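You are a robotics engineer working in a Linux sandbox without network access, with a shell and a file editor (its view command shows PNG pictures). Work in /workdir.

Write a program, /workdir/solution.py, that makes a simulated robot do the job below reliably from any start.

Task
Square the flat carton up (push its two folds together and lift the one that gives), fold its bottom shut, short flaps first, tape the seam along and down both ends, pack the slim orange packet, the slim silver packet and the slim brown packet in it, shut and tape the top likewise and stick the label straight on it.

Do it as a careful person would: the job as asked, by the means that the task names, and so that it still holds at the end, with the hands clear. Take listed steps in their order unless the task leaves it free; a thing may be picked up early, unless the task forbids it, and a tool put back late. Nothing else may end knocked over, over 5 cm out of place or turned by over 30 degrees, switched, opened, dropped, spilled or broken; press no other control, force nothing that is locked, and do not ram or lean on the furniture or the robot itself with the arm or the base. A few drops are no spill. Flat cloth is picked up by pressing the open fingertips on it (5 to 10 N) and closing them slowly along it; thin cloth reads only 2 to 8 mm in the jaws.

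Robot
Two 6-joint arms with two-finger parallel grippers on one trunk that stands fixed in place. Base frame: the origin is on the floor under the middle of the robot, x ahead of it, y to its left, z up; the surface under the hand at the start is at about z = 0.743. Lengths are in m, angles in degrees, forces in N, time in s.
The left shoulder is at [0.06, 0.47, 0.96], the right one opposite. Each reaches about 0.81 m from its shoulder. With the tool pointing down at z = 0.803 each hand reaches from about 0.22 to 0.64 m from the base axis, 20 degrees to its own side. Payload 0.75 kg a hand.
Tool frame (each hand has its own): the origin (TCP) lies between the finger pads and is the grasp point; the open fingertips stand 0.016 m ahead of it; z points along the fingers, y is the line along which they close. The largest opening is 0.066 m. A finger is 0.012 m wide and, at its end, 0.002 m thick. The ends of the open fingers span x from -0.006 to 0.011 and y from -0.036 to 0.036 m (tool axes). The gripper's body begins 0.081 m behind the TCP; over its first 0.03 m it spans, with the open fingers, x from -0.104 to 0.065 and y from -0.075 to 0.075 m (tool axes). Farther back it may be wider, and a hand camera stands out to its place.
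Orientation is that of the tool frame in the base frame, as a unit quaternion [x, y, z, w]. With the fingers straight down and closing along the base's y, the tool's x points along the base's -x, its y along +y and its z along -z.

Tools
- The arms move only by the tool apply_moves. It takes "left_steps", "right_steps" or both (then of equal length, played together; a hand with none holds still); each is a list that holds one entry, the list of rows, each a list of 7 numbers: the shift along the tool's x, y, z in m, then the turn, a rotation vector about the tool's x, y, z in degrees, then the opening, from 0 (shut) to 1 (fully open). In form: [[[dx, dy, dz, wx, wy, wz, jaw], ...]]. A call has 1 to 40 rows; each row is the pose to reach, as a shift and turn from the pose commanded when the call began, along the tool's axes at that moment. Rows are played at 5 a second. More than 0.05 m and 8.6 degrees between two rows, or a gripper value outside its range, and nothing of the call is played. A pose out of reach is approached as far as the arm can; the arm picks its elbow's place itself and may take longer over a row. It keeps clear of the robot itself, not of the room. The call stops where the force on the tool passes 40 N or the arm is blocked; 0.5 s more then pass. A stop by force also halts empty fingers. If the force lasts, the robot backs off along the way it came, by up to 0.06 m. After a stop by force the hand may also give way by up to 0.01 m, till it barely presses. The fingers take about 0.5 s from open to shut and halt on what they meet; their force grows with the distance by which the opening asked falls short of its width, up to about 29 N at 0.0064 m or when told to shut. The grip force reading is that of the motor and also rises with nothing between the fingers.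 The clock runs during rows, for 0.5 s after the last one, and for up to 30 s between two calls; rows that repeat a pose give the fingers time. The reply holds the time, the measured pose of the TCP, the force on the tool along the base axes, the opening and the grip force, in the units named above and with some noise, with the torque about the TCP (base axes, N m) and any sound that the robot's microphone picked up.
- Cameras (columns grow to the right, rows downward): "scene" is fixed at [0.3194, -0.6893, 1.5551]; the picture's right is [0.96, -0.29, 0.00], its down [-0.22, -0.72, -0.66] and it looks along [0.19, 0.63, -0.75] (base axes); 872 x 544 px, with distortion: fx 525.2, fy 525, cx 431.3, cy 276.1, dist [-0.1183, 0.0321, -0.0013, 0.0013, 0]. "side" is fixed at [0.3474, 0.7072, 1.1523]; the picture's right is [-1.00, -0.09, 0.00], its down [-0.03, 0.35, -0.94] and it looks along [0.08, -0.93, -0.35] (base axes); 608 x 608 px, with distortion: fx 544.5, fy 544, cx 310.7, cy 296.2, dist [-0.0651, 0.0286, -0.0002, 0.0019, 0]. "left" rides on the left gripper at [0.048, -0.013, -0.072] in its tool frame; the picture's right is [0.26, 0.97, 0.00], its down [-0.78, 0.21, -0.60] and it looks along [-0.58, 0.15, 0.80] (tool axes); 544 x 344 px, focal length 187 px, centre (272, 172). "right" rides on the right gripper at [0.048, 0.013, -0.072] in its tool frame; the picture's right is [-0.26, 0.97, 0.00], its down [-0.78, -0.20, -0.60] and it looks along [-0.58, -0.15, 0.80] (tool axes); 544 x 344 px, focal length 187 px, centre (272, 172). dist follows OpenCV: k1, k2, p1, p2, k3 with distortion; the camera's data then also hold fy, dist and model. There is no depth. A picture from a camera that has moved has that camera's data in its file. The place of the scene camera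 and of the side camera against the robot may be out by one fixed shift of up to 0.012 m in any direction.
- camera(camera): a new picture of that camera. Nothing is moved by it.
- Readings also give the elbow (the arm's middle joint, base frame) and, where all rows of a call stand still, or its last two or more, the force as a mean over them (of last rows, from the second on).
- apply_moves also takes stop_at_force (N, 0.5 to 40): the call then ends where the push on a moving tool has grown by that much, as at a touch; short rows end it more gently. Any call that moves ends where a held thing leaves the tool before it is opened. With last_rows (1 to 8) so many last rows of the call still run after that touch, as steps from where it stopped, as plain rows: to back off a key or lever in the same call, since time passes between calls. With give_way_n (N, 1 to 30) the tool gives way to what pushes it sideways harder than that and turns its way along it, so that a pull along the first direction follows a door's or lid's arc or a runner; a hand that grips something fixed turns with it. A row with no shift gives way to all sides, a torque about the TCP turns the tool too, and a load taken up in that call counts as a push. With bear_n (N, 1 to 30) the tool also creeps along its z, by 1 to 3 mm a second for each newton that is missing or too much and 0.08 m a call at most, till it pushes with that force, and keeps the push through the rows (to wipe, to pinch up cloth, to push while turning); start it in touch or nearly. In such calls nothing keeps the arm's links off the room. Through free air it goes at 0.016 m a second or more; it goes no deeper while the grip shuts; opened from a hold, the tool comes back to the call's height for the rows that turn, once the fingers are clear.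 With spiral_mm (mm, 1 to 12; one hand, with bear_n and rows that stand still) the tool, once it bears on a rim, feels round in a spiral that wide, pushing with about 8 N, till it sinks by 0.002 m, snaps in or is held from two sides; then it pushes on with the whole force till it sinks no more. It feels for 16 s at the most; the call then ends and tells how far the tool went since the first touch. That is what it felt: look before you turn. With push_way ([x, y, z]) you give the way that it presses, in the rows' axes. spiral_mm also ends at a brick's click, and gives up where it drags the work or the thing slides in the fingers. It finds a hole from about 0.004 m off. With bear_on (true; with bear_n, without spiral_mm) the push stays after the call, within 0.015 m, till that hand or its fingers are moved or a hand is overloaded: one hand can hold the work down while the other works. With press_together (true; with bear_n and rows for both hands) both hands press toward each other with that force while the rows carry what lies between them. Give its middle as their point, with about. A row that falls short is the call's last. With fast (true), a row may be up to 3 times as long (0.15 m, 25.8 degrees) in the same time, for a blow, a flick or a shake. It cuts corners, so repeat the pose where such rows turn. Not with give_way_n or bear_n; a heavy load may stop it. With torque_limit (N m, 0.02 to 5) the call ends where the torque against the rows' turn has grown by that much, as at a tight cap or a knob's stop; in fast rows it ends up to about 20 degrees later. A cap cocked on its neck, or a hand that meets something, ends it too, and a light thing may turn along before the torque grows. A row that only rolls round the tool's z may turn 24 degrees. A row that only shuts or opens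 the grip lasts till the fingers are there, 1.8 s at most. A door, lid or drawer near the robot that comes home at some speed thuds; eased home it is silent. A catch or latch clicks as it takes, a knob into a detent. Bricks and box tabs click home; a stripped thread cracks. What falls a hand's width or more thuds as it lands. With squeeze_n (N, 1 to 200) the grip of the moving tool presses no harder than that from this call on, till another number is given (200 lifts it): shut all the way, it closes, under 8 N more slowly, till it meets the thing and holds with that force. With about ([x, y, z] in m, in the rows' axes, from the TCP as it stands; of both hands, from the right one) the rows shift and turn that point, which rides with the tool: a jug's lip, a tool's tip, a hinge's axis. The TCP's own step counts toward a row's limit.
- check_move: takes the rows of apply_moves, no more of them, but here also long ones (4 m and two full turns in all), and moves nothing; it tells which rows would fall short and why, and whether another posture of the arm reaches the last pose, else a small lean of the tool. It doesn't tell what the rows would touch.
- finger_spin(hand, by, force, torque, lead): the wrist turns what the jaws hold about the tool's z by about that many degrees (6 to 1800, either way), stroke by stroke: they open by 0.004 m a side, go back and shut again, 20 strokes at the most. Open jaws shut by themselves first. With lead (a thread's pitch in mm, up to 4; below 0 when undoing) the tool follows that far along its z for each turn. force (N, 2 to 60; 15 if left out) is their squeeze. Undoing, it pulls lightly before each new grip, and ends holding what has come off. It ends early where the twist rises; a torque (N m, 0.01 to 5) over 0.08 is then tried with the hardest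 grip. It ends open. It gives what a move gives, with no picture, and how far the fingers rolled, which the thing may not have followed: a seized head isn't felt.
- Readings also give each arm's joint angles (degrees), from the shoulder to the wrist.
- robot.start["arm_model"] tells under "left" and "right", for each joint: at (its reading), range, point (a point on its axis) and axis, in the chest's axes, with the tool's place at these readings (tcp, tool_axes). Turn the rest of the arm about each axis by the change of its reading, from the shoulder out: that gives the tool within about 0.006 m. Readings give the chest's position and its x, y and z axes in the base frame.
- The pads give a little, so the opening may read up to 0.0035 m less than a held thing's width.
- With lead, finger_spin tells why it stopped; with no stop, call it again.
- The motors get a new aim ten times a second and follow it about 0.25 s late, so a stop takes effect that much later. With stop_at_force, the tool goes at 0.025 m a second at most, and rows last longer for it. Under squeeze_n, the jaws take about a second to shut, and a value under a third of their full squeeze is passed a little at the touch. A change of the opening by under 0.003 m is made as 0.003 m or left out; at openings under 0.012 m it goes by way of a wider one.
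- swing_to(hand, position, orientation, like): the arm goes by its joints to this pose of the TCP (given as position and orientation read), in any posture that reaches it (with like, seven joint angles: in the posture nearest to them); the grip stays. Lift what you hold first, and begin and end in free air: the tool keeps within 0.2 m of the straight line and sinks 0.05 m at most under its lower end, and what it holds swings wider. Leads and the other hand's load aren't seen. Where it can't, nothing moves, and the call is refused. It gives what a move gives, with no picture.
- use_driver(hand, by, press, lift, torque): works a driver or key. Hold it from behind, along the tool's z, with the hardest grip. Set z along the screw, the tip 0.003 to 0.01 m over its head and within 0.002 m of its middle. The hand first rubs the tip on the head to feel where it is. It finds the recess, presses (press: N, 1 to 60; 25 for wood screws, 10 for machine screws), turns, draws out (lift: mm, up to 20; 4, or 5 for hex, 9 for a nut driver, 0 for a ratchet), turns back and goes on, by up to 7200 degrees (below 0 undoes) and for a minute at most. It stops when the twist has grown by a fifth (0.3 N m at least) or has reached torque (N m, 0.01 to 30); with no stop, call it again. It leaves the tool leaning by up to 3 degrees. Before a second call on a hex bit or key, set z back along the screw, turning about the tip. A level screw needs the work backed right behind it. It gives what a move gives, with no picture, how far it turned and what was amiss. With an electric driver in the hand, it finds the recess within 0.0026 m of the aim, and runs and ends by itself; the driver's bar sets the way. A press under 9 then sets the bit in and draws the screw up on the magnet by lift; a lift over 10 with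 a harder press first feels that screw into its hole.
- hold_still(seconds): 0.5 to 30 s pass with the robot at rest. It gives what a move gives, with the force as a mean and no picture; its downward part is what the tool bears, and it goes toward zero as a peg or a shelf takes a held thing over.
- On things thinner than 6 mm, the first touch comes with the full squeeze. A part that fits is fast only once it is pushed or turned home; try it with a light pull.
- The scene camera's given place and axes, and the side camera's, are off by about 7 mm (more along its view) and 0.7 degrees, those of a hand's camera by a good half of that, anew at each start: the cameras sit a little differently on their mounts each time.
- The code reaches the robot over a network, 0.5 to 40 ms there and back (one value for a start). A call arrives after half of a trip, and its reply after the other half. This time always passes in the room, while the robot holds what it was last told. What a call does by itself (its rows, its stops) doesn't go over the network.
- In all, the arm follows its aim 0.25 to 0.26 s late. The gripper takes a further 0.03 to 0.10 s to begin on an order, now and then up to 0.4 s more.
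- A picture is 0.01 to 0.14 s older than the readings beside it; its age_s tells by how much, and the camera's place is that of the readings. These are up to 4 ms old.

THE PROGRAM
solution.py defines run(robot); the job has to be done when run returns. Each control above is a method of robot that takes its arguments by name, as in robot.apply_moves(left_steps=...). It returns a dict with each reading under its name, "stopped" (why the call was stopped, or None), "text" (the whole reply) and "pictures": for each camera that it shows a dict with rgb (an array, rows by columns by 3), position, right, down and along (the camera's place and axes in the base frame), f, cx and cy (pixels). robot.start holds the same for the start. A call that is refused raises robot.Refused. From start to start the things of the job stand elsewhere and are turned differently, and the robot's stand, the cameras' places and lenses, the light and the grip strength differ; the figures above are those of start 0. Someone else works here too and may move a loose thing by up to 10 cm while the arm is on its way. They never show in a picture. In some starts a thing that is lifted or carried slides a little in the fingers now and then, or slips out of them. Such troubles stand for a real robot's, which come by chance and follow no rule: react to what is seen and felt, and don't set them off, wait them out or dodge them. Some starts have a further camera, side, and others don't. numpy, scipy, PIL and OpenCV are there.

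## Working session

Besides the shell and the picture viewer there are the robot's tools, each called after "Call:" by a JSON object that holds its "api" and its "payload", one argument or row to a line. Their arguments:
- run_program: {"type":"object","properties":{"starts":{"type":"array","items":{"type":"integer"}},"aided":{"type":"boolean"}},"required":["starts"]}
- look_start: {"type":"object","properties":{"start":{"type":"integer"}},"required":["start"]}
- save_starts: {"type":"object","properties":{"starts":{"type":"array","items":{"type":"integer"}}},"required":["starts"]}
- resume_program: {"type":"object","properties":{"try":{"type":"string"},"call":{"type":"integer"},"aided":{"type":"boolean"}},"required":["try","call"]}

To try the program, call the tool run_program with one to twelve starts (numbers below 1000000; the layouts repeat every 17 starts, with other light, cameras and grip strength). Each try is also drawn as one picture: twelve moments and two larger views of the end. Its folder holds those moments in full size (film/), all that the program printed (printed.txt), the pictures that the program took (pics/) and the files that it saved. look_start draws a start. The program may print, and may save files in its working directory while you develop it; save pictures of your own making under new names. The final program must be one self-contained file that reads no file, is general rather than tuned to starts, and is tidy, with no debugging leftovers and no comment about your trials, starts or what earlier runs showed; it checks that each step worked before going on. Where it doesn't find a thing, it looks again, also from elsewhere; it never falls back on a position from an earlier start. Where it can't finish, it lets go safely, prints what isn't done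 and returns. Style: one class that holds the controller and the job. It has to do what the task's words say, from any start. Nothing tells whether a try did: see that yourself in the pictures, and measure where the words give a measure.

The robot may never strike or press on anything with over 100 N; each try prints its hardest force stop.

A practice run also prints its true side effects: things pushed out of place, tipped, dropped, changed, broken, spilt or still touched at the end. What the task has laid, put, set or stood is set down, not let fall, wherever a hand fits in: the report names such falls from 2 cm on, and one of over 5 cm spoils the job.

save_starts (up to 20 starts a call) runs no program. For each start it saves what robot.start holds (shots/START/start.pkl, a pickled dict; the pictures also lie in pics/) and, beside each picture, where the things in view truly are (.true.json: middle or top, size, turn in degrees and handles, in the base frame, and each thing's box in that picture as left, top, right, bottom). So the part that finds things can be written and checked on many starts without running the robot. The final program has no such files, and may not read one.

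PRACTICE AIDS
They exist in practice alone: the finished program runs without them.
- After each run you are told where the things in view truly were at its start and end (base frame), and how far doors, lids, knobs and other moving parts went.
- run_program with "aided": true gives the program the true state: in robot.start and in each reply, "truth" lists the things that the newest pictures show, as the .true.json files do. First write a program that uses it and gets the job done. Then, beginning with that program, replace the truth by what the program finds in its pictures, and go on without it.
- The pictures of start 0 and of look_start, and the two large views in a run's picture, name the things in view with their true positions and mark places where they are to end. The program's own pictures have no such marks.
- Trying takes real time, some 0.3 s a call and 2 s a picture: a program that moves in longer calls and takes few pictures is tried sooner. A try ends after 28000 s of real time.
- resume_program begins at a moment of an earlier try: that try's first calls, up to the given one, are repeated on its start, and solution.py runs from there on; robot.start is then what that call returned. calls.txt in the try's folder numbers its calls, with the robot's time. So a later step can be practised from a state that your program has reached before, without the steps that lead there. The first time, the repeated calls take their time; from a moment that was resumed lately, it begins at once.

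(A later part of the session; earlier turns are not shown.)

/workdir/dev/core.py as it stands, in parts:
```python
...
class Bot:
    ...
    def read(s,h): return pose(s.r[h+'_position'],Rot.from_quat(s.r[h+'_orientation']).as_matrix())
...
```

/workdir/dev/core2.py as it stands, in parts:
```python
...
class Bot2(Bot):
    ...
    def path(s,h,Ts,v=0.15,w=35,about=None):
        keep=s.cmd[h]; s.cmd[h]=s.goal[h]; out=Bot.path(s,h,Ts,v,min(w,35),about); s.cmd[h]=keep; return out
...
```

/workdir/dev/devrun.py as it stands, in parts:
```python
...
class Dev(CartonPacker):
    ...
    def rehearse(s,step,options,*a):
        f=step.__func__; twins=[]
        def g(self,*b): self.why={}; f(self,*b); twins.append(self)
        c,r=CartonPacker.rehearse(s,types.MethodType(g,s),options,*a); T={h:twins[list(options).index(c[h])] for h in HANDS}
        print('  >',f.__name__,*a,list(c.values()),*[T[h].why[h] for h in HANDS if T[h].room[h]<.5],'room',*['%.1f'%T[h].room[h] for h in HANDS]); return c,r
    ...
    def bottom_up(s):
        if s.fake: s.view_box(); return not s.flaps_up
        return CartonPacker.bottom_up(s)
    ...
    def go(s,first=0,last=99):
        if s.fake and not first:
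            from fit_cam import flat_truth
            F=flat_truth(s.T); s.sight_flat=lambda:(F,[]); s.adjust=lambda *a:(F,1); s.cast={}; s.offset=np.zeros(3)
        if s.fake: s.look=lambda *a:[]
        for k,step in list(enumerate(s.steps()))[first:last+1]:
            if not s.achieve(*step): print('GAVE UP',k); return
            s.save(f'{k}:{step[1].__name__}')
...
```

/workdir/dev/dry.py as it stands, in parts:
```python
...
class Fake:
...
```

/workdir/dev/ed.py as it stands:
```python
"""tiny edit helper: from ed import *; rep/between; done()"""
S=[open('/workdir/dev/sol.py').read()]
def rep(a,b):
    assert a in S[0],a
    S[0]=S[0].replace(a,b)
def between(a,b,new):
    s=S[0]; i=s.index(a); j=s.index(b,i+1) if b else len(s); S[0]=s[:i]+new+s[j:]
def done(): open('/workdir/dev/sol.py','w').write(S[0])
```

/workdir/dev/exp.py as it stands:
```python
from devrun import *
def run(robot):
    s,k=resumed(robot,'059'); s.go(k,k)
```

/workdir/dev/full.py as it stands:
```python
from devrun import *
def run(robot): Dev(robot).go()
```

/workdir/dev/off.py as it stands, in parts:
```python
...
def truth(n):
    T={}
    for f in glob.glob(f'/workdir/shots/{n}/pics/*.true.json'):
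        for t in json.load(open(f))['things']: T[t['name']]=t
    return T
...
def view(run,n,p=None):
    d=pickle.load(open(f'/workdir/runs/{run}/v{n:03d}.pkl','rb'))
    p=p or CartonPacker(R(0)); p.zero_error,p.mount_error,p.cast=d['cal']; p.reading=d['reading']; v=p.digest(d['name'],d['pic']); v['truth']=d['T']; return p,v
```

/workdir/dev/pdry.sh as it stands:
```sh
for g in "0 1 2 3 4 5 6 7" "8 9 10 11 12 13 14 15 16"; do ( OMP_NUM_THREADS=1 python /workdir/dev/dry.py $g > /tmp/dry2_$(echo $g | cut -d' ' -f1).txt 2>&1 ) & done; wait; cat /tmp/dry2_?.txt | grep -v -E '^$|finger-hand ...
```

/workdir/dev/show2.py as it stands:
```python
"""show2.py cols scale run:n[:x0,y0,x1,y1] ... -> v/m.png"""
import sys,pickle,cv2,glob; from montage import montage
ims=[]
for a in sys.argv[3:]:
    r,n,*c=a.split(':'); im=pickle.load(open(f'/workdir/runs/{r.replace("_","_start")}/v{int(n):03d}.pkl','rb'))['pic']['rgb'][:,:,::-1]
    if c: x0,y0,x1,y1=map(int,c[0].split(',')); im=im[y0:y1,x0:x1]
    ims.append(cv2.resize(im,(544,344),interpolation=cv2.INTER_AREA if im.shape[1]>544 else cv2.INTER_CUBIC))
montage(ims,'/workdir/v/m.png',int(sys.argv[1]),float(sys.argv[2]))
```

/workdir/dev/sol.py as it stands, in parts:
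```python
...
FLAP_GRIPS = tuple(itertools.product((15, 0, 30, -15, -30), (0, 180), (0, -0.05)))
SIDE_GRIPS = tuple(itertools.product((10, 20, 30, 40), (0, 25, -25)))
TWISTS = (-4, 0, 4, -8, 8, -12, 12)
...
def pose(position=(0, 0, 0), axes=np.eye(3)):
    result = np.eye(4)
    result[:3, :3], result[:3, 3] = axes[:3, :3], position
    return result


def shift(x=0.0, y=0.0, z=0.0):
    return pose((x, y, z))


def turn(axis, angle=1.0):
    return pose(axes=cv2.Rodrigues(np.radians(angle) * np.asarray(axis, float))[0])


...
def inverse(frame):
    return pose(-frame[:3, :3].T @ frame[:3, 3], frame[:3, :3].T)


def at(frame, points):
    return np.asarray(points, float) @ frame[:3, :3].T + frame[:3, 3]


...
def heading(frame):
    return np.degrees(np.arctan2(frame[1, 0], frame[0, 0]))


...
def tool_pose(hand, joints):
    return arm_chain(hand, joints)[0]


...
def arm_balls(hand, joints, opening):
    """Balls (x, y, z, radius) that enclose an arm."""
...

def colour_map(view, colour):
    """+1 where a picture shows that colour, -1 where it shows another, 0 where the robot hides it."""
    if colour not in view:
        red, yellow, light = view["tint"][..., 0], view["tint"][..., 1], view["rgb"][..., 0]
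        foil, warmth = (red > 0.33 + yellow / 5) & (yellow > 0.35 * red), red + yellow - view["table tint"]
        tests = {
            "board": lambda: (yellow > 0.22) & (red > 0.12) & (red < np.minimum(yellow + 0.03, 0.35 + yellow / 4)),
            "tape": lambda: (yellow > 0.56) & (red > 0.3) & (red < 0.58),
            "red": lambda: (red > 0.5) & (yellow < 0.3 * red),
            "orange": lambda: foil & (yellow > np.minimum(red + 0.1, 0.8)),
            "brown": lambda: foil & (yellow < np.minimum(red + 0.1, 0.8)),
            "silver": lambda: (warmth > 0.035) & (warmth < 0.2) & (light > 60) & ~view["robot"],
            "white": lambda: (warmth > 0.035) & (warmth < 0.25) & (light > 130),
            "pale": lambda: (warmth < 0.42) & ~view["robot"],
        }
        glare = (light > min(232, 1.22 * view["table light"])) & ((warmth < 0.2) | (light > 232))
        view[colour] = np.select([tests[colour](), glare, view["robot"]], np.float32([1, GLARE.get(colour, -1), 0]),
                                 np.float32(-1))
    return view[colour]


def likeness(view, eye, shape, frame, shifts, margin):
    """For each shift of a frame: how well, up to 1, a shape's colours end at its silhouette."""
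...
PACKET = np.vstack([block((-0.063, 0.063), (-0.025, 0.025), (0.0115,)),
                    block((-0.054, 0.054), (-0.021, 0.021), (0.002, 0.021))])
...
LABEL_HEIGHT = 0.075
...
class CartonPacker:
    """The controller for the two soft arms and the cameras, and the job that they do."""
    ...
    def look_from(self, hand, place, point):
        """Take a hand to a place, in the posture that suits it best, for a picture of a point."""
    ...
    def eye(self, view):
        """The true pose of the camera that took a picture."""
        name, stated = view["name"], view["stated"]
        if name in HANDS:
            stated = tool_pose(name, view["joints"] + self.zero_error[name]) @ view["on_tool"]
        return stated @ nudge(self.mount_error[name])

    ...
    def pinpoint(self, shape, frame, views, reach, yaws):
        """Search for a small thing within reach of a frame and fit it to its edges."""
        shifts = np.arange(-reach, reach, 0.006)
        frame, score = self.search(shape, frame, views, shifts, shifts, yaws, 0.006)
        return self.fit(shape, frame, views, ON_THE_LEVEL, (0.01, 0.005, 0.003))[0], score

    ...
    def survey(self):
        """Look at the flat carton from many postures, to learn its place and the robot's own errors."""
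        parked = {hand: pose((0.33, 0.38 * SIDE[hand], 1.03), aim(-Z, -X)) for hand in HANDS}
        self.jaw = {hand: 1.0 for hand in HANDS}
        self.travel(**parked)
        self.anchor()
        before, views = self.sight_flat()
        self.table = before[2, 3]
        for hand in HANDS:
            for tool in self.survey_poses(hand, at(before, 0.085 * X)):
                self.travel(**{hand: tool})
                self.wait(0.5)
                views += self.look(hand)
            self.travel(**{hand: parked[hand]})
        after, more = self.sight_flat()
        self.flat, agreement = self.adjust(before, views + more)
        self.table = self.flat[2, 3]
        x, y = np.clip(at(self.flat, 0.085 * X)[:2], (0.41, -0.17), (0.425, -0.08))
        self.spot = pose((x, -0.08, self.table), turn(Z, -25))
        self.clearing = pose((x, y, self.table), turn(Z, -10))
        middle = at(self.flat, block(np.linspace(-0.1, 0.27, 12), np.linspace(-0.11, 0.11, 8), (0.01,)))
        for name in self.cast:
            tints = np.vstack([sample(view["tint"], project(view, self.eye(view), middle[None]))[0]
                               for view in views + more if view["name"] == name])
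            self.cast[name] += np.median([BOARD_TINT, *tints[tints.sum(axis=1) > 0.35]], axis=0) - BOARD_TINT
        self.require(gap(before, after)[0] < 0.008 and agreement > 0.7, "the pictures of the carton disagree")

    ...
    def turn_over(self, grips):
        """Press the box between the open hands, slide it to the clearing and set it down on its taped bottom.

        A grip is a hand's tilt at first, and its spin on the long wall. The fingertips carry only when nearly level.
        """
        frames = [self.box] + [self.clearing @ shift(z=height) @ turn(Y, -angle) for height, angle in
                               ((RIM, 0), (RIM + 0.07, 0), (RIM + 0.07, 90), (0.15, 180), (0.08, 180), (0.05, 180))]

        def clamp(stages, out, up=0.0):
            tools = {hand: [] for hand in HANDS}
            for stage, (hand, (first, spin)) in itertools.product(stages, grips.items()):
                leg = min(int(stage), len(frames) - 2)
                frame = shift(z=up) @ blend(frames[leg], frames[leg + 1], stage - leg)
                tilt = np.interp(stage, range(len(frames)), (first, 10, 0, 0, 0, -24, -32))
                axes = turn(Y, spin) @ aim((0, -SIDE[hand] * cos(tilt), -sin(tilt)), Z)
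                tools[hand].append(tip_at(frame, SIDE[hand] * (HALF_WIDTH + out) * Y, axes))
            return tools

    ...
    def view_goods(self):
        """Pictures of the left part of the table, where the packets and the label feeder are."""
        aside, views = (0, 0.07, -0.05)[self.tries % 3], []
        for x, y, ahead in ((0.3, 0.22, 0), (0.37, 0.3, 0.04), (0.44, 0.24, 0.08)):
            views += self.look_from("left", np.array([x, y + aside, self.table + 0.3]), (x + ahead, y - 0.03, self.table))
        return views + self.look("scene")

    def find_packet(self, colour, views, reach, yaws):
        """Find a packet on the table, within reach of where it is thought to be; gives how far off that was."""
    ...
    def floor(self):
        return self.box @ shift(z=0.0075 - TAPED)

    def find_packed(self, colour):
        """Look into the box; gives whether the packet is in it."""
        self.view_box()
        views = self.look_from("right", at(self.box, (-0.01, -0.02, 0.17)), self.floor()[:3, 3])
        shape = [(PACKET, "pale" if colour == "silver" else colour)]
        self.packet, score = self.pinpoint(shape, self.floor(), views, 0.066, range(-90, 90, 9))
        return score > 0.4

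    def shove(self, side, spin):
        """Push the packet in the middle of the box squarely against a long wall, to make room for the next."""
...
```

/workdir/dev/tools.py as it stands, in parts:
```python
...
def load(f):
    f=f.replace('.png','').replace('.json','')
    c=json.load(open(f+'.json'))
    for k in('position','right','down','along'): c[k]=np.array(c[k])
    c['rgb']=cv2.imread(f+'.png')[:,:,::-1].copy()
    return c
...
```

```bash
cd /workdir/dev; cat > /tmp/e.py <<'EOF'
from ed import *
rep("(first, 10, 0, 0, 0, -24, -32)","(first, 10, 0, 0, 0, -last, -last - 12)")
rep("(hand, (first, spin)) in","(hand, (last, first, spin)) in")
rep("(0.15, 180), (0.08, 180), (0.05, 180))]","(0.15, 180), (0.075, 180), (0.05, 180))]")
rep("A grip is a hand's tilt at first, and its spin on the long wall. The fingertips carry only when nearly level.","A grip is a hand's tilt last and first, and its spin on the wall. The fingertips carry only when nearly level.")
rep("itertools.product((10, 20, 30, 40), (0, 25, -25))","itertools.product((12, 17, 22), (10, 20, 30, 40), (0, 25, -25))")
done()
EOF
PYTHONPATH=. python /tmp/e.py; SHOW=turn_over sh pdry.sh | grep -E 'turn_over|right_box' | cut -c1-90; cat ib.py; ./L 059_12 296 314 60 | grep -E 'left|scene'; ./L 059_0 325 336 60
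```

```text
0 | ok | 849 | turn_over [(12, 10, 0), (12, 10, 25)] room 1.0 1.0 | pack orange 1 [(0.03, 
1 | ok | 835 | turn_over [(12, 10, 0), (12, 10, 25)] room 1.0 1.0
2 | ok | 847 | turn_over [(12, 10, 0), (12, 10, 25)] room 1.0 1.0 | stick_label [25, 20] l
3 | ok | 858 | turn_over [(12, 10, 0), (12, 10, 25)] room 1.0 1.0 |rake
4 | ok | 840 | turn_over [(12, 10, 0), (12, 10, 0)] room 1.0 1.0
5 | ok | 832 | turn_over [(12, 40, -25), (12, 10, 25)] room 1.0 1.0
6 | ok | 836 | turn_over [(12, 40, 0), (12, 10, 25)] l@923 obst room 0.1 1.0 |rake
7 | ok | 863 | turn_over [(17, 30, 0), (12, 10, 25)] l@923 obst room 0.4 1.0
right_box l dummy-label 1342 - 6:-2
right_box l wrist-label 1342 - 6:-1
8 | ok | 810 | turn_over [(12, 10, 0), (12, 10, 25)] room 1.0 1.0
9 | ok | 842 | turn_over [(12, 40, 0), (17, 10, 0)] room 1.0 1.0 | pack brown 0 [(0.03, 17
10 | ok | 799 | turn_over [(12, 10, 0), (12, 10, 0)] room 1.0 1.0
11 | ok | 844 | turn_over [(12, 40, 0), (22, 10, 0)] room 1.0 0.9 |rake
12 | ok | 843 | turn_over [(12, 10, 0), (12, 10, 25)] room 1.0 1.0
13 | ok | 839 | turn_over [(12, 20, -25), (12, 10, 25)] room 1.0 1.0 | stick_label [20, 20
15 | ok | 826 | turn_over [(12, 30, 0), (17, 10, 0)] room 1.0 1.0
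16 | ok | 838 | turn_over [(12, 10, 0), (12, 10, 25)] room 1.0 1.0 | stick_label [20, 20] 
right_box l dummy-label 1342 - 13:3
from off import *
import re
ims=[]
for run in sys.argv[1:]:
    run=run.replace('_','_start'); out=open(f'/workdir/runs/{run}/out.txt').read()
    for n in map(int,re.findall(r'inbox (\d+)',out)):
        p,v=view(run,n); st=pickle.load(open(f'/workdir/runs/{run}/state_{n}.pkl','rb')); p.box=st['box']; o=[]
        for c in('orange','silver','brown'):
            F,s=p.pinpoint([(PACKET,c)],p.floor(),[v],.07,range(-8,9,8)); o+=[c[0],(at(inverse(p.box),F[:3,3])[:2]*1000).round(),'%.2f'%s]
        print(run,n,*o)
        ims.append(v['rgb'][:,:,::-1].astype(np.uint8))
    ims.append(np.dstack([(colour_map(v,c)>0)*255 for c in('silver','brown','orange')]).astype(np.uint8))
cv2.imwrite('/workdir/v/m.png',cv2.resize(np.vstack([np.hstack(ims[k:k+4]) for k in range(0,len(ims),4)]),None,fx=.75,fy=.75))
325 pack:1192 move | l e -0,1,1 F 1,-1,0 w51 | c 0.454,-0.00
326 pack:1194 grip | l e 0,1,-0 F -1,1,0 w58 | c 0.454,-0.00
327 pack:1195 move | l e 2,2,-3 F 3,-7,2 w58 | c 0.454,-0.00
328 rise:534 travel | l e 1,2,-3 F -1,1,-2 w58 | r e 1,1,2 F
329 stand_by:543 travel | l e 0,-0,1 F 2,-2,-0 w66 | r e -2,
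333 look_from:580 travel | r e -1,-0,-0 F -2,-3,-1 w66 | c 0
334 look_from:582 wait | c 0.454,-0.009,0.795 y-25 t90 w90 b
336 recover:560 grip | r e -1,-0,-0 F -3,-2,-1 w66 | c 0.454
```

```bash
cd /workdir/dev; cat > /tmp/t.py <<'EOF'
import sys; sys.path.insert(0,'/workdir/dev')
from dry import *
from devrun import Dev
import os,io,contextlib; os.makedirs('/tmp/dry/x',exist_ok=True); os.chdir('/tmp/dry/x')
for L in (6,7,13):
    f=Fake(L); s=Dev(f)
    with contextlib.redirect_stdout(io.StringIO()): s.go(0,5); s.bottom_up()
    print(L,'label',s.label[:2,3].round(3),round(heading(s.label)),'gun',s.gun[:2,3].round(3),round(heading(s.gun)),'clearing',s.clearing[:2,3].round(3))
    c0=s.clearing.copy()
    for dx,dy,dyaw in((0,0,0),(0,0,5),(0,0,10),(-.01,0,5),(0,-.015,0),(0,-.015,5)):
        s.clearing=shift(dx,dy)@c0@turn(Z,dyaw); print(dx,dy,dyaw,end=''); s.rehearse(s.turn_over,SIDE_GRIPS)
EOF
OMP_NUM_THREADS=1 python /tmp/t.py
```

```text
6 label [0.565 0.128] -3 gun [ 0.352 -0.581] 7 clearing [ 0.417 -0.17 ]
0 0 0  > turn_over [(12, 40, 0), (12, 10, 25)] l@923 obst room 0.1 1.0
0 0 5  > turn_over [(12, 40, 0), (12, 10, 0)] room 0.6 1.0
0 0 10  > turn_over [(12, 40, 0), (12, 10, 0)] room 0.7 1.0
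-0.01 0 5  > turn_over [(17, 40, 0), (12, 10, 25)] room 0.7 1.0
0 -0.015 0  > turn_over [(12, 40, -25), (12, 10, 25)] l@923 obst room 0.4 1.0
0 -0.015 5  > turn_over [(12, 40, 0), (12, 10, 0)] room 0.5 1.0
7 label [0.56  0.212] -17 gun [ 0.431 -0.45 ] 14 clearing [ 0.41  -0.084]
0 0 0  > turn_over [(17, 30, 0), (12, 10, 25)] l@923 obst room 0.4 1.0
0 0 5  > turn_over [(12, 30, 0), (12, 10, 0)] l@923 obst room 0.3 1.0
0 0 10  > turn_over [(17, 40, 0), (12, 10, 0)] room 0.9 1.0
-0.01 0 5  > turn_over [(12, 30, 0), (12, 10, 25)] l@923 obst room 0.4 1.0
0 -0.015 0  > turn_over [(17, 40, -25), (12, 10, 25)] room 0.7 1.0
0 -0.015 5  > turn_over [(12, 40, 0), (12, 10, 0)] room 0.9 1.0
13 label [0.63 0.18] 34 gun [ 0.479 -0.498] 20 clearing [ 0.425 -0.161]
0 0 0  > turn_over [(12, 20, -25), (12, 10, 25)] room 1.0 1.0
0 0 5  > turn_over [(12, 30, 0), (12, 10, 0)] room 1.0 1.0
0 0 10  > turn_over [(12, 30, 0), (12, 10, 0)] room 1.0 1.0
-0.01 0 5  > turn_over [(12, 30, 0), (12, 10, 0)] room 1.0 1.0
0 -0.015 0  > turn_over [(12, 20, -25), (12, 10, 25)] room 1.0 1.0
0 -0.015 5  > turn_over [(12, 20, -25), (12, 10, 0)] room 1.0 1.0
```

```bash
cd /workdir/dev; sed -i 's/self.clearing = pose((x, y, self.table), turn(Z, -10))/self.clearing = pose((x, y - 0.01, self.table), turn(Z, -4))/' sol.py; SHOW=turn_over sh pdry.sh | grep -E 'turn_over|right_box|place_box' | cut -c1-90; grep -n 'camera\| left$\| scene$\| right$' ../runs/059_start12/log.txt | sed -n '/^29[0-9]/p;/^30[0-9]/p;/^31[0-3]/p' | cut -c1-60; grep -E '^33[0-5] .*(left|right|scene)$' ../runs/059_start0/log.txt
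```

```text
0 | ok | 847 | turn_over [(12, 10, 0), (12, 10, 0)] room 1.0 1.0 | pack orange 1 [(0.03, 0
1 | ok | 833 | turn_over [(12, 10, 0), (12, 10, 0)] room 1.0 1.0
2 | ok | 844 | turn_over [(12, 10, 0), (12, 10, 0)] room 1.0 1.0 | stick_label [25, 20] l@
3 | ok | 856 | turn_over [(12, 10, 0), (12, 10, 0)] room 1.0 1.0 |rake
4 | ok | 839 | turn_over [(12, 10, 0), (12, 10, 0)] room 1.0 1.0
5 | ok | 829 | turn_over [(12, 30, -25), (12, 10, 0)] room 1.0 1.0
6 | ok | 832 | turn_over [(12, 40, 0), (12, 10, 0)] room 0.7 1.0 |rake
7 | ok | 859 | turn_over [(12, 40, 0), (12, 10, 0)] room 0.7 1.0
8 | ok | 807 | turn_over [(12, 10, 0), (12, 10, 0)] room 1.0 1.0
9 | ok | 841 | turn_over [(12, 40, 0), (17, 10, 0)] room 1.0 0.6 | pack brown 0 [(0.03, 17
10 | ok | 799 | turn_over [(12, 10, 0), (12, 10, 0)] room 1.0 1.0
11 | ok | 844 | turn_over [(12, 40, 0), (22, 10, 0)] room 1.0 0.8 |rake
12 | ok | 841 | turn_over [(12, 10, 0), (12, 10, 0)] room 1.0 1.0
13 | ok | 837 | turn_over [(12, 30, 0), (12, 10, 0)] room 1.0 1.0 | stick_label [20, 20] l
15 | ok | 826 | turn_over [(12, 30, 0), (17, 10, 0)] room 1.0 0.6
16 | ok | 836 | turn_over [(12, 10, 0), (12, 10, 0)] room 1.0 1.0 | stick_label [20, 20] l
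300:278 find_box:860 look left
301:279 find_box:860 look right
302:280 find_box:860 look scene
303:281 bottom_up:878 look left
304:282 bottom_up:878 look right
305:283 bottom_up:878 look scene
308:286 find_box:860 look left
309:287 find_box:860 look right
310:288 find_box:860 look scene
312:290 find_box:860 look left
313:291 find_box:860 look right
330 find_box:860 look left
331 find_box:860 look right
332 find_box:860 look scene
335 look_from:583 look right
```

```bash
cd /workdir/dev; grep -E '^3(0[0-9]|1[0-2]) .*look (left|right|scene)$' ../runs/059_start12/log.txt; cat off.py; python show2.py 2 1.0 059_12:305 059_12:308 059_12:311 059_0:335
```

```text
300 find_box:860 look left
301 find_box:860 look right
302 find_box:860 look scene
305 look_from:583 look left
308 look_from:583 look left
311 look_from:583 look left
312 view_goods:1150 look scene
"""offline helpers for sol.py on old (core2) pictures"""
import sys,glob,json,pickle,time; sys.path.insert(0,'/workdir/dev')
import tools; from fit_cam import flat_truth; from montage import montage
from sol import *
np.set_printoptions(precision=3,suppress=True,linewidth=200)
class R:
    def __init__(s,n): s.start=pickle.load(open(f'/workdir/shots/{n}/start.pkl','rb'))
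def truth(n):
    T={}
    for f in glob.glob(f'/workdir/shots/{n}/pics/*.true.json'):
        for t in json.load(open(f))['things']: T[t['name']]=t
    return T
def oldview(p,f):
    c=tools.load(f); p.reading={**{h+'_joint angles':np.insert(c['q'][h],2,0) for h in HANDS},**{h+'_gripper_width':c['width'][h] for h in HANDS}}
    v=p.digest(f.split('/')[-1].split('_')[1],c); v['truth']=c['truth']; return v
def draw(p,v,things,reach=.005,mask=True):
    im=v['rgb'][:,:,::-1].astype(np.uint8).copy(); e=p.eye(v)
    if mask: im[v['robot']]=im[v['robot']]//2+np.uint8([60,0,40])
    for shape,F in things:
        for c,_ in shape:
            for u in project(v,e,at(F,outline(c,at(inverse(F),e[:3,3]),.004)[0])):
                if abs(u).max()<1e4: cv2.circle(im,tuple(u.astype(int)),0,(255,0,0),-1)
        for u in edge_matches(v,e,shape,F,reach)[1] if reach>1e-4 else []: cv2.circle(im,tuple(u.astype(int)),1,(0,255,0),-1)
    return im
def view(run,n,p=None):
    d=pickle.load(open(f'/workdir/runs/{run}/v{n:03d}.pkl','rb'))
    p=p or CartonPacker(R(0)); p.zero_error,p.mount_error,p.cast=d['cal']; p.reading=d['reading']; v=p.digest(d['name'],d['pic']); v['truth']=d['T']; return p,v
```

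View /workdir/v/m.png

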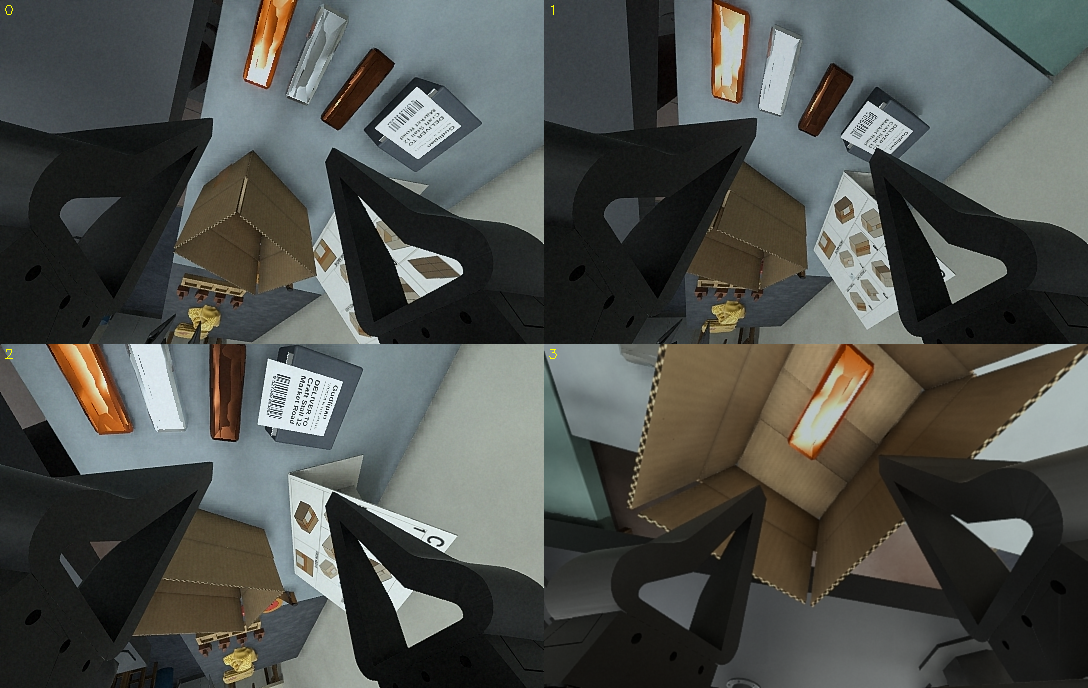

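```bash
cd /workdir/dev; cat > pk.py <<'EOF'
from off import *
import re,os
def sets(pat,where):
    for d in sorted(glob.glob('/workdir/runs/'+pat)):
        if not os.path.exists(d+'/log.txt'): continue
        L=[l.split() for l in open(d+'/log.txt') if l[0].isdigit()]
        for l in L:
            if l[1].startswith(where) and l[-1]=='scene': yield d.split('/')[-1],int(l[0])
def state(run):
    f=sorted(glob.glob(f'/workdir/runs/{run}/state_*.pkl')); return pickle.load(open(f[0],'rb'))
if __name__=='__main__':
    ims=[]
    for run,n in (('059_start12',312),):
        V=[view(run,k) for k in(n-7,n-4,n-1,n)]; p=V[0][0]; V=[v for _,v in V]; st=state(run)
        for c in('orange','silver','brown'):
            t=V[-1]['truth'][f'slim {c} packet']; G=pose([*np.add(t['centre'],st['offset'])[:2],st['table']],turn(Z,t['yaw']))
            print(run,n,c,[round(float(likeness(v,p.eye(v),[(PACKET,c)],G,np.zeros((1,3)),.006)[0]),2) for v in V])
        for v in V[:3]+[view('059_start0',335)[1]]: ims.append(np.hstack([v['rgb'][:150,:400,::-1],np.dstack([colour_map(v,'orange')[:150,:400]*127+127]*3)]))
    cv2.imwrite('/workdir/v/m.png',cv2.resize(np.vstack(ims).astype(np.uint8),None,fx=1.4,fy=1.4))
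    v=V[1]; print(v['rgb'][50,165:205:2].round().astype(int).T); print(v['tint'][50,165:205:2].T.round(2))
EOF
OMP_NUM_THREADS=1 python pk.py
```

```text
059_start12 312 orange [0.11, 0.08, 0.2, 0.03]
059_start12 312 silver [0.73, 0.86, 0.61, -0.34]
059_start12 312 brown [0.97, 0.94, 0.94, 0.11]
[[124  82 146 167 175 182 194 193 189 188 188 189 190 190 190 191 192 131 109 108]
 [129  54  77  83  90 107 166 198 199 198 199 199 201 201 200 200 172  65  53  82]
 [134  43  28  19  21  42 120 180 200 203 204 203 199 196 197 200 162  31  24  74]]
[[0.08 0.48 0.72 0.77 0.75 0.61 0.27 0.09 0.07 0.06 0.06 0.06 0.06 0.07 0.07 0.07 0.22 0.76 0.77 0.37]
 [0.02 0.27 0.91 1.29 1.26 0.89 0.36 0.15 0.05 0.03 0.04 0.04 0.07 0.08 0.07 0.06 0.11 0.67 0.71 0.15]]
```

View /workdir/v/m.png

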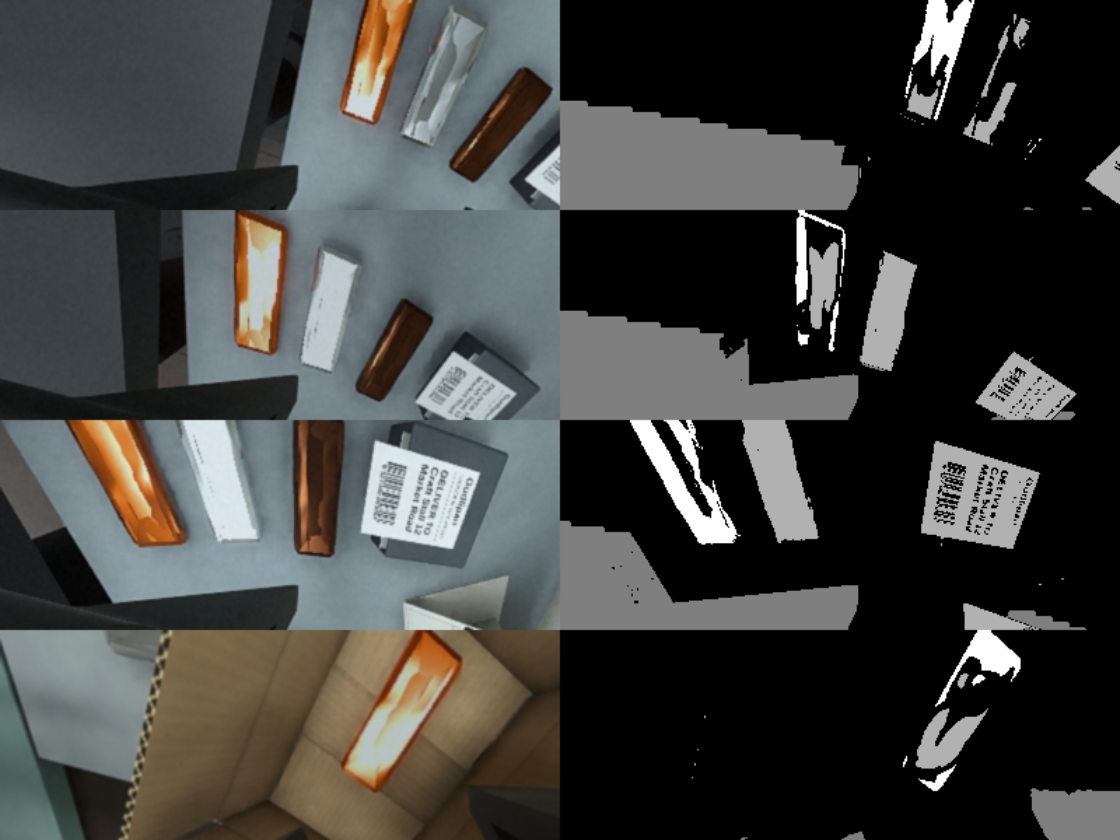

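```bash
cd /workdir/dev; cat > /tmp/e.py <<'EOF'
from ed import *
rep('''        tests = {
''','''        bright = light > min(232, 1.22 * view["table light"])
        tests = {
''')
rep('''"orange": lambda: foil & (yellow > np.minimum(red + 0.1, 0.8)),''','''"orange": lambda: np.where(foil, (yellow > np.minimum(red + 0.1, 0.8)) | (light > view["table light"]),
                                       bright & (warmth > 0.25) & (yellow > red / 3)),''')
rep('''glare = (light > min(232, 1.22 * view["table light"])) & (''','''glare = bright & (''')
done()
EOF
PYTHONPATH=. python /tmp/e.py; cat > pk2.py <<'EOF'
from pk import *
for run,n in sets(sys.argv[1],'view_goods'):
    try: V=[view(run,k) for k in(n-7,n-4,n-1,n)]
    except Exception: continue
    p=V[0][0]; V=[v for _,v in V]; st=state(run); o=[]
    t=V[-1]['truth'].get('label'); Lb=pose([*np.add(t['centre'],st['offset'])[:2],st['table']+.075],turn(Z,t['yaw']+90)); p.obstacles['feeder']=(Lb@shift(0.015,0,-LABEL_HEIGHT/2),np.array([0.072,0.06,0.04]))
    if n<150: continue
    for c in('orange','silver','brown'):
        t=V[-1]['truth'].get(f'slim {c} packet')
        if not t or t['centre'][1]<0.02: continue
        G=pose([*np.add(t['centre'],st['offset'])[:2],st['table']],turn(Z,t['yaw'])); p.packet=shift(.42,.24,st['table']); sc=[]
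        pin=CartonPacker.pinpoint
        def pp(*a): r=pin(p,*a); sc.append(r[1]); return r
        p.pinpoint=pp
        try: p.find_packet(c,V,.24,range(-90,90,9))
        except RuntimeError: pass
        E=inverse(G)@p.packet; print(run[:3],run[9:],n,c,'sum %.2f'%(sc[0]*4),'err',(E[:2,3]*1000).round().astype(int),round((heading(E)+90)%180-90),[round(float(likeness(v,p.eye(v),[(PACKET,c)],G,np.zeros((1,3)),.006)[0]),1) for v in V]); break
EOF
export OMP_NUM_THREADS=1; (python pk2.py '05[1-5]*' > /tmp/a.txt & python pk2.py '05[6-9]*' > /tmp/b.txt; wait); cat /tmp/a.txt /tmp/b.txt | sort -k4,4 -k6,6n | awk '{c[$4]++; if(c[$4]<=7)print}'; cat /tmp/a.txt /tmp/b.txt | wc -l;  cat /tmp/a.txt /tmp/b.txt | grep -E 'err \[[^]]*[0-9]{2}'
```

```text
054 2 378 brown sum 0.94 err [5 2] 0 [-0.4, 0.9, 0.9, -0.4]
056 9 482 brown sum 1.27 err [-4  0] 0 [0.8, 0.7, 1.0, -0.4]
056 9 495 brown sum 1.38 err [7 1] 0 [0.9, 0.9, 0.5, -0.4]
056 11 446 brown sum 1.41 err [ 1 -5] 1 [0.6, 0.4, 0.8, -0.4]
059 6 485 brown sum 1.59 err [-6 -4] 1 [0.6, 0.4, 0.5, -0.4]
056 8 455 brown sum 1.75 err [-6 -2] 0 [0.3, 0.9, 1.0, -0.4]
056 11 433 brown sum 2.06 err [-7 -5] 1 [0.4, 0.3, 0.7, -0.4]
054 16 294 orange sum 0.36 err [2 2] 0 [-0.4, 0.9, 0.8, -0.4]
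054 16 341 orange sum 0.36 err [2 2] 0 [-0.4, 0.8, 0.5, -0.4]
054 16 318 orange sum 0.57 err [2 2] -1 [-0.4, 0.9, 0.8, -0.4]
054 2 290 orange sum 0.64 err [-4  2] -1 [-0.4, 0.7, 0.9, -0.4]
059 15 339 orange sum 0.89 err [-2  3] 1 [0.5, 0.5, 0.1, 0.0]
059 15 473 orange sum 0.90 err [-2  2] 1 [0.5, 0.6, 0.2, 0.1]
059 15 445 orange sum 0.98 err [2 4] 0 [0.3, 0.4, 0.1, 0.1]
054 6 409 silver sum 0.33 err [-1 -2] 1 [-0.4, 0.8, 0.8, -0.4]
054 6 361 silver sum 0.56 err [ 1 -2] 1 [-0.4, 0.7, 0.9, -0.4]
054 6 385 silver sum 0.58 err [ 3 -2] 1 [-0.4, 0.6, 0.7, -0.4]
054 6 432 silver sum 0.58 err [ 1 -2] 1 [-0.4, 0.6, 0.7, -0.4]
054 16 371 silver sum 0.62 err [2 4] 2 [-0.4, 0.5, 0.5, -0.4]
054 16 387 silver sum 0.73 err [4 4] 2 [-0.4, 0.6, 0.6, -0.4]
054 6 480 silver sum 0.86 err [ 4 -3] 0 [-0.4, 0.8, 0.7, -0.4]
51
054 2 334 silver sum 1.89 err [15 -2] -6 [0.2, 0.1, 0.5, 0.2]
```

```bash
cd /workdir/dev; cat > /tmp/t.py <<'EOF'
from pk import *
for L in range(17):
    T=truth(L); print(L,*[np.round(T[f'slim {c} packet']['centre'][:2],2) if f'slim {c} packet' in T else '?' for c in('orange','silver','brown')],end=' | ' if L%2==0 else '\n')
print()
for d in sorted(glob.glob('/workdir/runs/05[6-9]*')):
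    run=d.split('/')[-1]; o=[]
    for m in re.finditer(r'inbox (\d+) (\w+) score \S+ seen \S+ true (\S+)',open(d+'/out.txt').read()):
        n=int(m[1]); c=m[2]
        try: p,v=view(run,n)
        except Exception: continue
        S=[pickle.load(open(f,'rb')) for f in sorted(glob.glob(d+'/state_*.pkl'))]
        if not S: continue
        st=S[0]; t=v['truth']['flat carton']; F=pose([*np.add(t['centre'],st['offset'])[:2],st['table']+TAPED],turn(Z,t['yaw']))
        p.box=min([F@shift(0,k*.0865) for k in(-1,1)],key=lambda B:gap(B,st['spot'])[0])
        P,s=p.pinpoint([(PACKET,'pale' if c=='silver' else c)],p.floor(),[v],.066,range(-90,90,9)); tr=np.array(m[3].split(','),float)
        o.append(f"{n}{c[0]}:{s:.2f}"+('' if abs(tr[1])<90 else '(out)'))
    print(run,*o)
EOF
OMP_NUM_THREADS=1 PYTHONPATH=. python /tmp/t.py
```

```text
Traceback (most recent call last):
  File "/tmp/t.py", line 1, in <module>
    from pk import *
  File "/workdir/dev/pk.py", line 1, in <module>
    from off import *
  File "/workdir/dev/off.py", line 3, in <module>
    import tools; from fit_cam import flat_truth; from montage import montage
    ^^^^^^^^^^^^
  File "/workdir/dev/tools.py", line 2, in <module>
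    import json,cv2,numpy as np
ModuleNotFoundError: No module named 'cv2'
```

```bash
cd /workdir/dev; printf '#!/bin/sh\ncd /workdir/dev; OMP_NUM_THREADS=1 PYTHONPATH=/workdir/dev:$PYTHONPATH exec python "$@"\n' > py; chmod +x py; ./py /tmp/t.py
```

```text
0 [0.39 0.08] [0.48 0.11] [0.56 0.11] | 1 [0.34 0.15] [0.42 0.22] [0.5  0.23]
2 [0.34 0.14] [0.35 0.3 ] [0.49 0.18] | 3 [0.36 0.14] [0.44 0.21] [0.55 0.16]
4 [0.35 0.2 ] [0.43 0.22] [0.55 0.3 ] | 5 [0.35 0.22] [0.44 0.18] [0.53 0.21]
6 [0.3  0.12] [0.39 0.12] [0.47 0.12] | 7 [0.27 0.3 ] [0.36 0.26] [0.45 0.23]
8 [0.38 0.26] [0.48 0.18] [0.55 0.15] | 9 [0.27 0.18] [0.36 0.16] [0.44 0.21]
10 [0.3  0.31] [0.4  0.24] [0.49 0.25] | 11 [0.29 0.18] [0.39 0.12] [0.48 0.12]
12 [0.27 0.25] [0.34 0.26] [0.44 0.25] | 13 [0.31 0.2 ] [0.4  0.14] [0.49 0.21]
14 [0.23 0.32] [0.31 0.37] [0.37 0.42] | 15 [0.34 0.34] [0.41 0.25] [0.5  0.27]
16 [0.4  0.13] [0.48 0.12] [0.56 0.22] | 
056_start0
056_start11
056_start14
056_start5
056_start8
056_start9
057_start0
058_start0
059_start0 335o:0.54 348o:0.53 376o:0.54 404o:0.58 432o:0.64
059_start12 325o:0.43(out) 353o:0.43(out) 397o:0.45 415o:0.74 456s:0.64 474s:0.65 516b:0.76
059_start15 369o:0.04(out) 416o:0.08(out) 458o:0.25(out) 505o:0.22(out)
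059_start6 386o:0.73 401o:0.78 439s:0.86 457s:0.71 512b:0.83
```

```bash
cd /workdir/dev; cat > cm.py <<'EOF'
from off import *
c=sys.argv[1]; ims=[]
for a in sys.argv[2:]:
    r,n=a.split(':'); p,v=view(r.replace('_','_start'),int(n)); print(a,v['table light'],v['table tint'])
    ims.append(np.hstack([v['rgb'][:190,60:460,::-1],np.dstack([colour_map(v,c)[:190,60:460]*127+127]*3)]))
cv2.imwrite('/workdir/v/m.png',np.vstack(ims).astype(np.uint8))
EOF
./py cm.py orange 059_12:325 059_12:397 059_0:335 059_15:458
```

```text
059_12:325 118.088623046875 0.00480574247427288
059_12:397 118.64035034179688 0.0019731881935149756
059_0:335 126.46591186523438 0.01770504791289574
059_15:458 130.6739501953125 -0.011239285171031947
```

View /workdir/v/m.png

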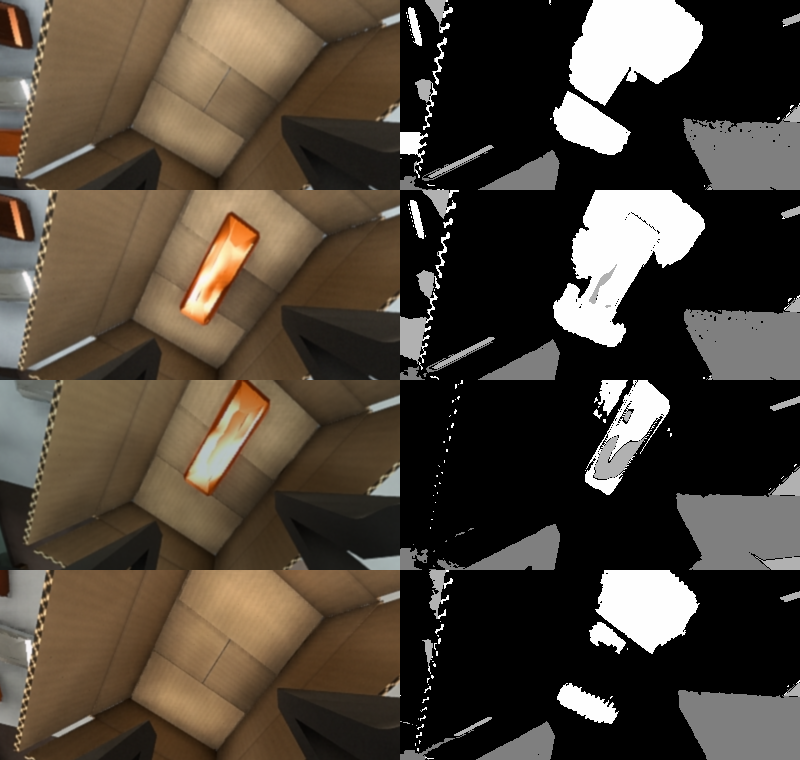

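```bash
cd /workdir/dev; cat > /tmp/e.py <<'EOF'
from ed import *
rep('''        bright = light > min(232, 1.22 * view["table light"])
''','')
between('''            "orange": lambda:''','''            "brown": lambda''','''            "orange": lambda: filled(foil & ((yellow > np.minimum(red + 0.1, 0.8)) | (light > view["table light"]))),
''')
rep('''glare = bright & (''','''glare = (light > min(232, 1.22 * view["table light"])) & (''')
rep('''def colour_map(view, colour):''','''def filled(mask):
    """A mask with each of its patches grown to its convex hull, over any highlight within."""
    result = np.zeros(mask.shape, np.uint8)
    for contour in cv2.findContours(mask.astype(np.uint8), cv2.RETR_EXTERNAL, cv2.CHAIN_APPROX_SIMPLE)[0]:
        cv2.fillConvexPoly(result, cv2.convexHull(contour), 1)
    return result > 0


def colour_map(view, colour):''')
done()
EOF
./py /tmp/e.py; ./py cm.py orange 059_12:308 059_12:397 059_0:335 059_15:335; ./py /tmp/t.py | tail -4;  (./py pk2.py '05[1-5]*' > /tmp/a.txt & ./py pk2.py '05[6-9]*' > /tmp/b.txt; wait); cat /tmp/a.txt /tmp/b.txt | grep orange | sort -k4,4 -k6,6n | head -12
```

```text
059_12:308 112.5610122680664 0.015228735692799124
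059_12:397 118.64035034179688 0.0019731881935149756
059_0:335 126.46591186523438 0.01770504791289574
059_15:335 151.4394073486328 0.001349434200674307
059_start0 335o:0.74 348o:0.74 376o:0.77 404o:0.79 432o:0.53
059_start12 325o:-0.40(out) 353o:-0.40(out) 397o:0.86 415o:0.89 456s:0.64 474s:0.65 516b:0.76
059_start15 369o:-0.40(out) 416o:-0.40(out) 458o:-0.40(out) 505o:-0.40(out)
059_start6 386o:0.89 401o:0.94 439s:0.86 457s:0.71 512b:0.83
054 16 341 orange sum 0.36 err [2 2] 0 [-0.4, 0.7, 0.7, -0.4]
054 16 294 orange sum 0.39 err [1 2] -1 [-0.4, 0.7, 0.9, -0.4]
054 16 318 orange sum 0.50 err [2 2] -1 [-0.4, 0.8, 0.9, -0.4]
054 2 290 orange sum 0.81 err [-4  2] -1 [-0.4, 1.0, 0.7, -0.4]
059 15 534 orange sum 0.87 err [-5  3] 1 [0.4, 0.4, 0.3, 0.0]
059 15 473 orange sum 0.91 err [-2  3] 1 [0.4, 0.4, 0.2, -0.0]
059 15 339 orange sum 0.92 err [-3  3] 1 [0.4, 0.4, 0.1, 0.0]
059 15 384 orange sum 1.03 err [-4  3] 0 [0.4, 0.5, 0.3, -0.0]
051 7 388 orange sum 1.04 err [-7  1] 0 [0.3, 0.0, 0.2, 0.2]
059 15 445 orange sum 1.22 err [3 4] 0 [0.6, 0.5, -0.0, -0.0]
059 6 361 orange sum 1.56 err [ 2 -4] 1 [0.3, 0.1, 0.2, 0.1]
059 0 311 orange sum 1.78 err [ 5 -1] 1 [0.9, 0.6, 0.3, -0.4]
```

View /workdir/v/m.png

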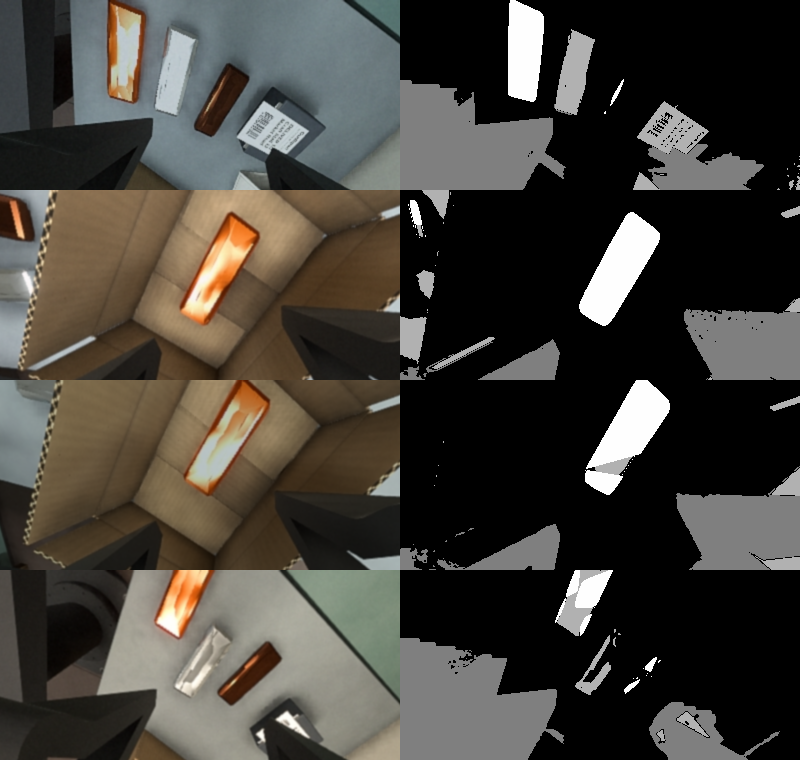

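```bash
cd /workdir/dev; cat > /tmp/e.py <<'EOF'
from ed import *
rep('''        for x, y, ahead in ((0.3, 0.22, 0), (0.37, 0.3, 0.04), (0.44, 0.24, 0.08)):
            views += self.look_from("left", np.array([x, y + aside, self.table + 0.3]), (x + ahead, y - 0.03, self.table))
''','''        for x, y, ahead in ((0.3, 0.23, 0), (0.36, 0.35, 0.03), (0.44, 0.24, 0.08)):
            place = np.array([x, y + aside, self.table + 0.3])
            views += self.look_from("left", place, (x + ahead, y - 0.03, self.table))
''')
rep('''        return score > 0.4

    def shove''','''        return score > 0.25

    def shove''')
done()
EOF
./py /tmp/e.py; ./L 059_15 385 398 150; cat > /tmp/t.py <<'EOF'
from dry import *
from devrun import Dev
import os,io,contextlib; os.makedirs('/tmp/dry/x',exist_ok=True); os.chdir('/tmp/dry/x')
for L in map(int,sys.argv[1:]):
    f=Fake(L); s=Dev(f)
    with contextlib.redirect_stdout(io.StringIO()): s.go(0,6); f.trace=[]; s.go(7,11)
    low={}
    for w,q,jaw in f.trace:
        if '/pack:' in w:
            T=tool_pose('left',q['left']); B=arm_balls('left',q['left'],.05); P=at(inverse(s.box),B[:,:3]); d=np.linalg.norm(np.maximum(np.abs(P)-[.123,.088,.136],0),axis=1)-B[:,3]
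            k=w.split(':')[-1]; low.setdefault(k,[]).append((round(d.min()*1000),int(d.argmin())//10,round((T[2,3]-s.table)*1000),round(np.degrees(np.arccos(-T[2,2]))),round(np.degrees(np.arcsin(T[2,0])))))
    print(L); [print(' ',k,min(v),'tcp z min',min(x[2] for x in v),'x tilt',min(x[4] for x in v),max(x[4] for x in v)) for k,v in low.items() if len(v)>20]
EOF
./py /tmp/t.py 15 8; grep -n 'self.travel(speed=0.12' sol.py
```

```text
385 pack:1174 travel | l e 0,-1,1 F 2,-2,-0 w66 | c 0.462,-0.005,0.783 y-25 t90 w89 b90,90,90,90 t-0,0,1,0
386 pack:1175 move | l e -1,1,-3 F 2,1,1 w66 | c 0.462,-0.005,0.783 y-25 t90 w89 b90,90,90,90 t-0,0,1,0
388 pack:1179 move | l e -1,-0,-1 F 1,-1,2 w66 | c 0.462,-0.005,0.783 y-25 t90 w89 b90,90,90,90 t-0,0,1,0
389 pack:1180 settle | l e 0,-1,1 F -0,-0,-2 w66 | c 0.462,-0.005,0.783 y-25 t90 w89 b90,90,90,90 t-0,0,1,0
390 pack:1180 settle | l e -1,0,-2 F 1,-0,1 w66 | c 0.462,-0.005,0.783 y-25 t90 w89 b90,90,90,90 t-0,0,1,0
391 pack:1180 settle | l e 2,1,2 F -0,1,-1 w66 | c 0.462,-0.005,0.783 y-25 t90 w89 b90,90,90,90 t-0,0,1,0
392 pack:1181 move | l e 2,1,1 F -2,0,2 w66 | c 0.462,-0.005,0.783 y-25 t90 w89 b90,90,90,90 t-0,0,1,0
393 pack:1182 grip | l e 2,-0,-0 F -2,0,-0 w51 | c 0.462,-0.005,0.783 y-25 t90 w89 b90,90,90,90 t-0,0,1,0
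394 pack:1185 move | l e 1,3,1 F 0,0,-2 w51 | c 0.462,-0.005,0.783 y-25 t90 w89 b90,90,90,90 t-0,0,1,0
395 pack:1187 travel | l e -1,1,-1 F -3,5,-2 w51 | c 0.450,-0.028,0.783 y-16 t90 w89 b90,90,90,90 t-0,0,1,0
15
  1184 (168, 6, 260, 17, -10) tcp z min 224 x tilt -28 0
  1195 (118, 3, 43, 24, -24) tcp z min 43 x tilt -28 -24
  1197 (13, 6, 231, 20, -20) tcp z min 231 x tilt -28 -13
  1200 (-53, 3, 66, 28, -28) tcp z min 66 x tilt -28 -24
  1205 (-54, 3, 56, 28, -28) tcp z min 56 x tilt -28 -24
8
  1184 (151, 7, 224, 24, -24) tcp z min 224 x tilt -28 0
  1195 (94, 3, 43, 24, -24) tcp z min 43 x tilt -28 -24
  1197 (13, 6, 231, 22, -22) tcp z min 231 x tilt -28 -14
  1200 (-53, 3, 66, 28, -28) tcp z min 66 x tilt -28 -24
  1205 (-54, 3, 56, 28, -28) tcp z min 56 x tilt -28 -24
1197:        self.travel(speed=0.12, left=grasp(self.floor() @ shift(-0.06), 0.2))
```

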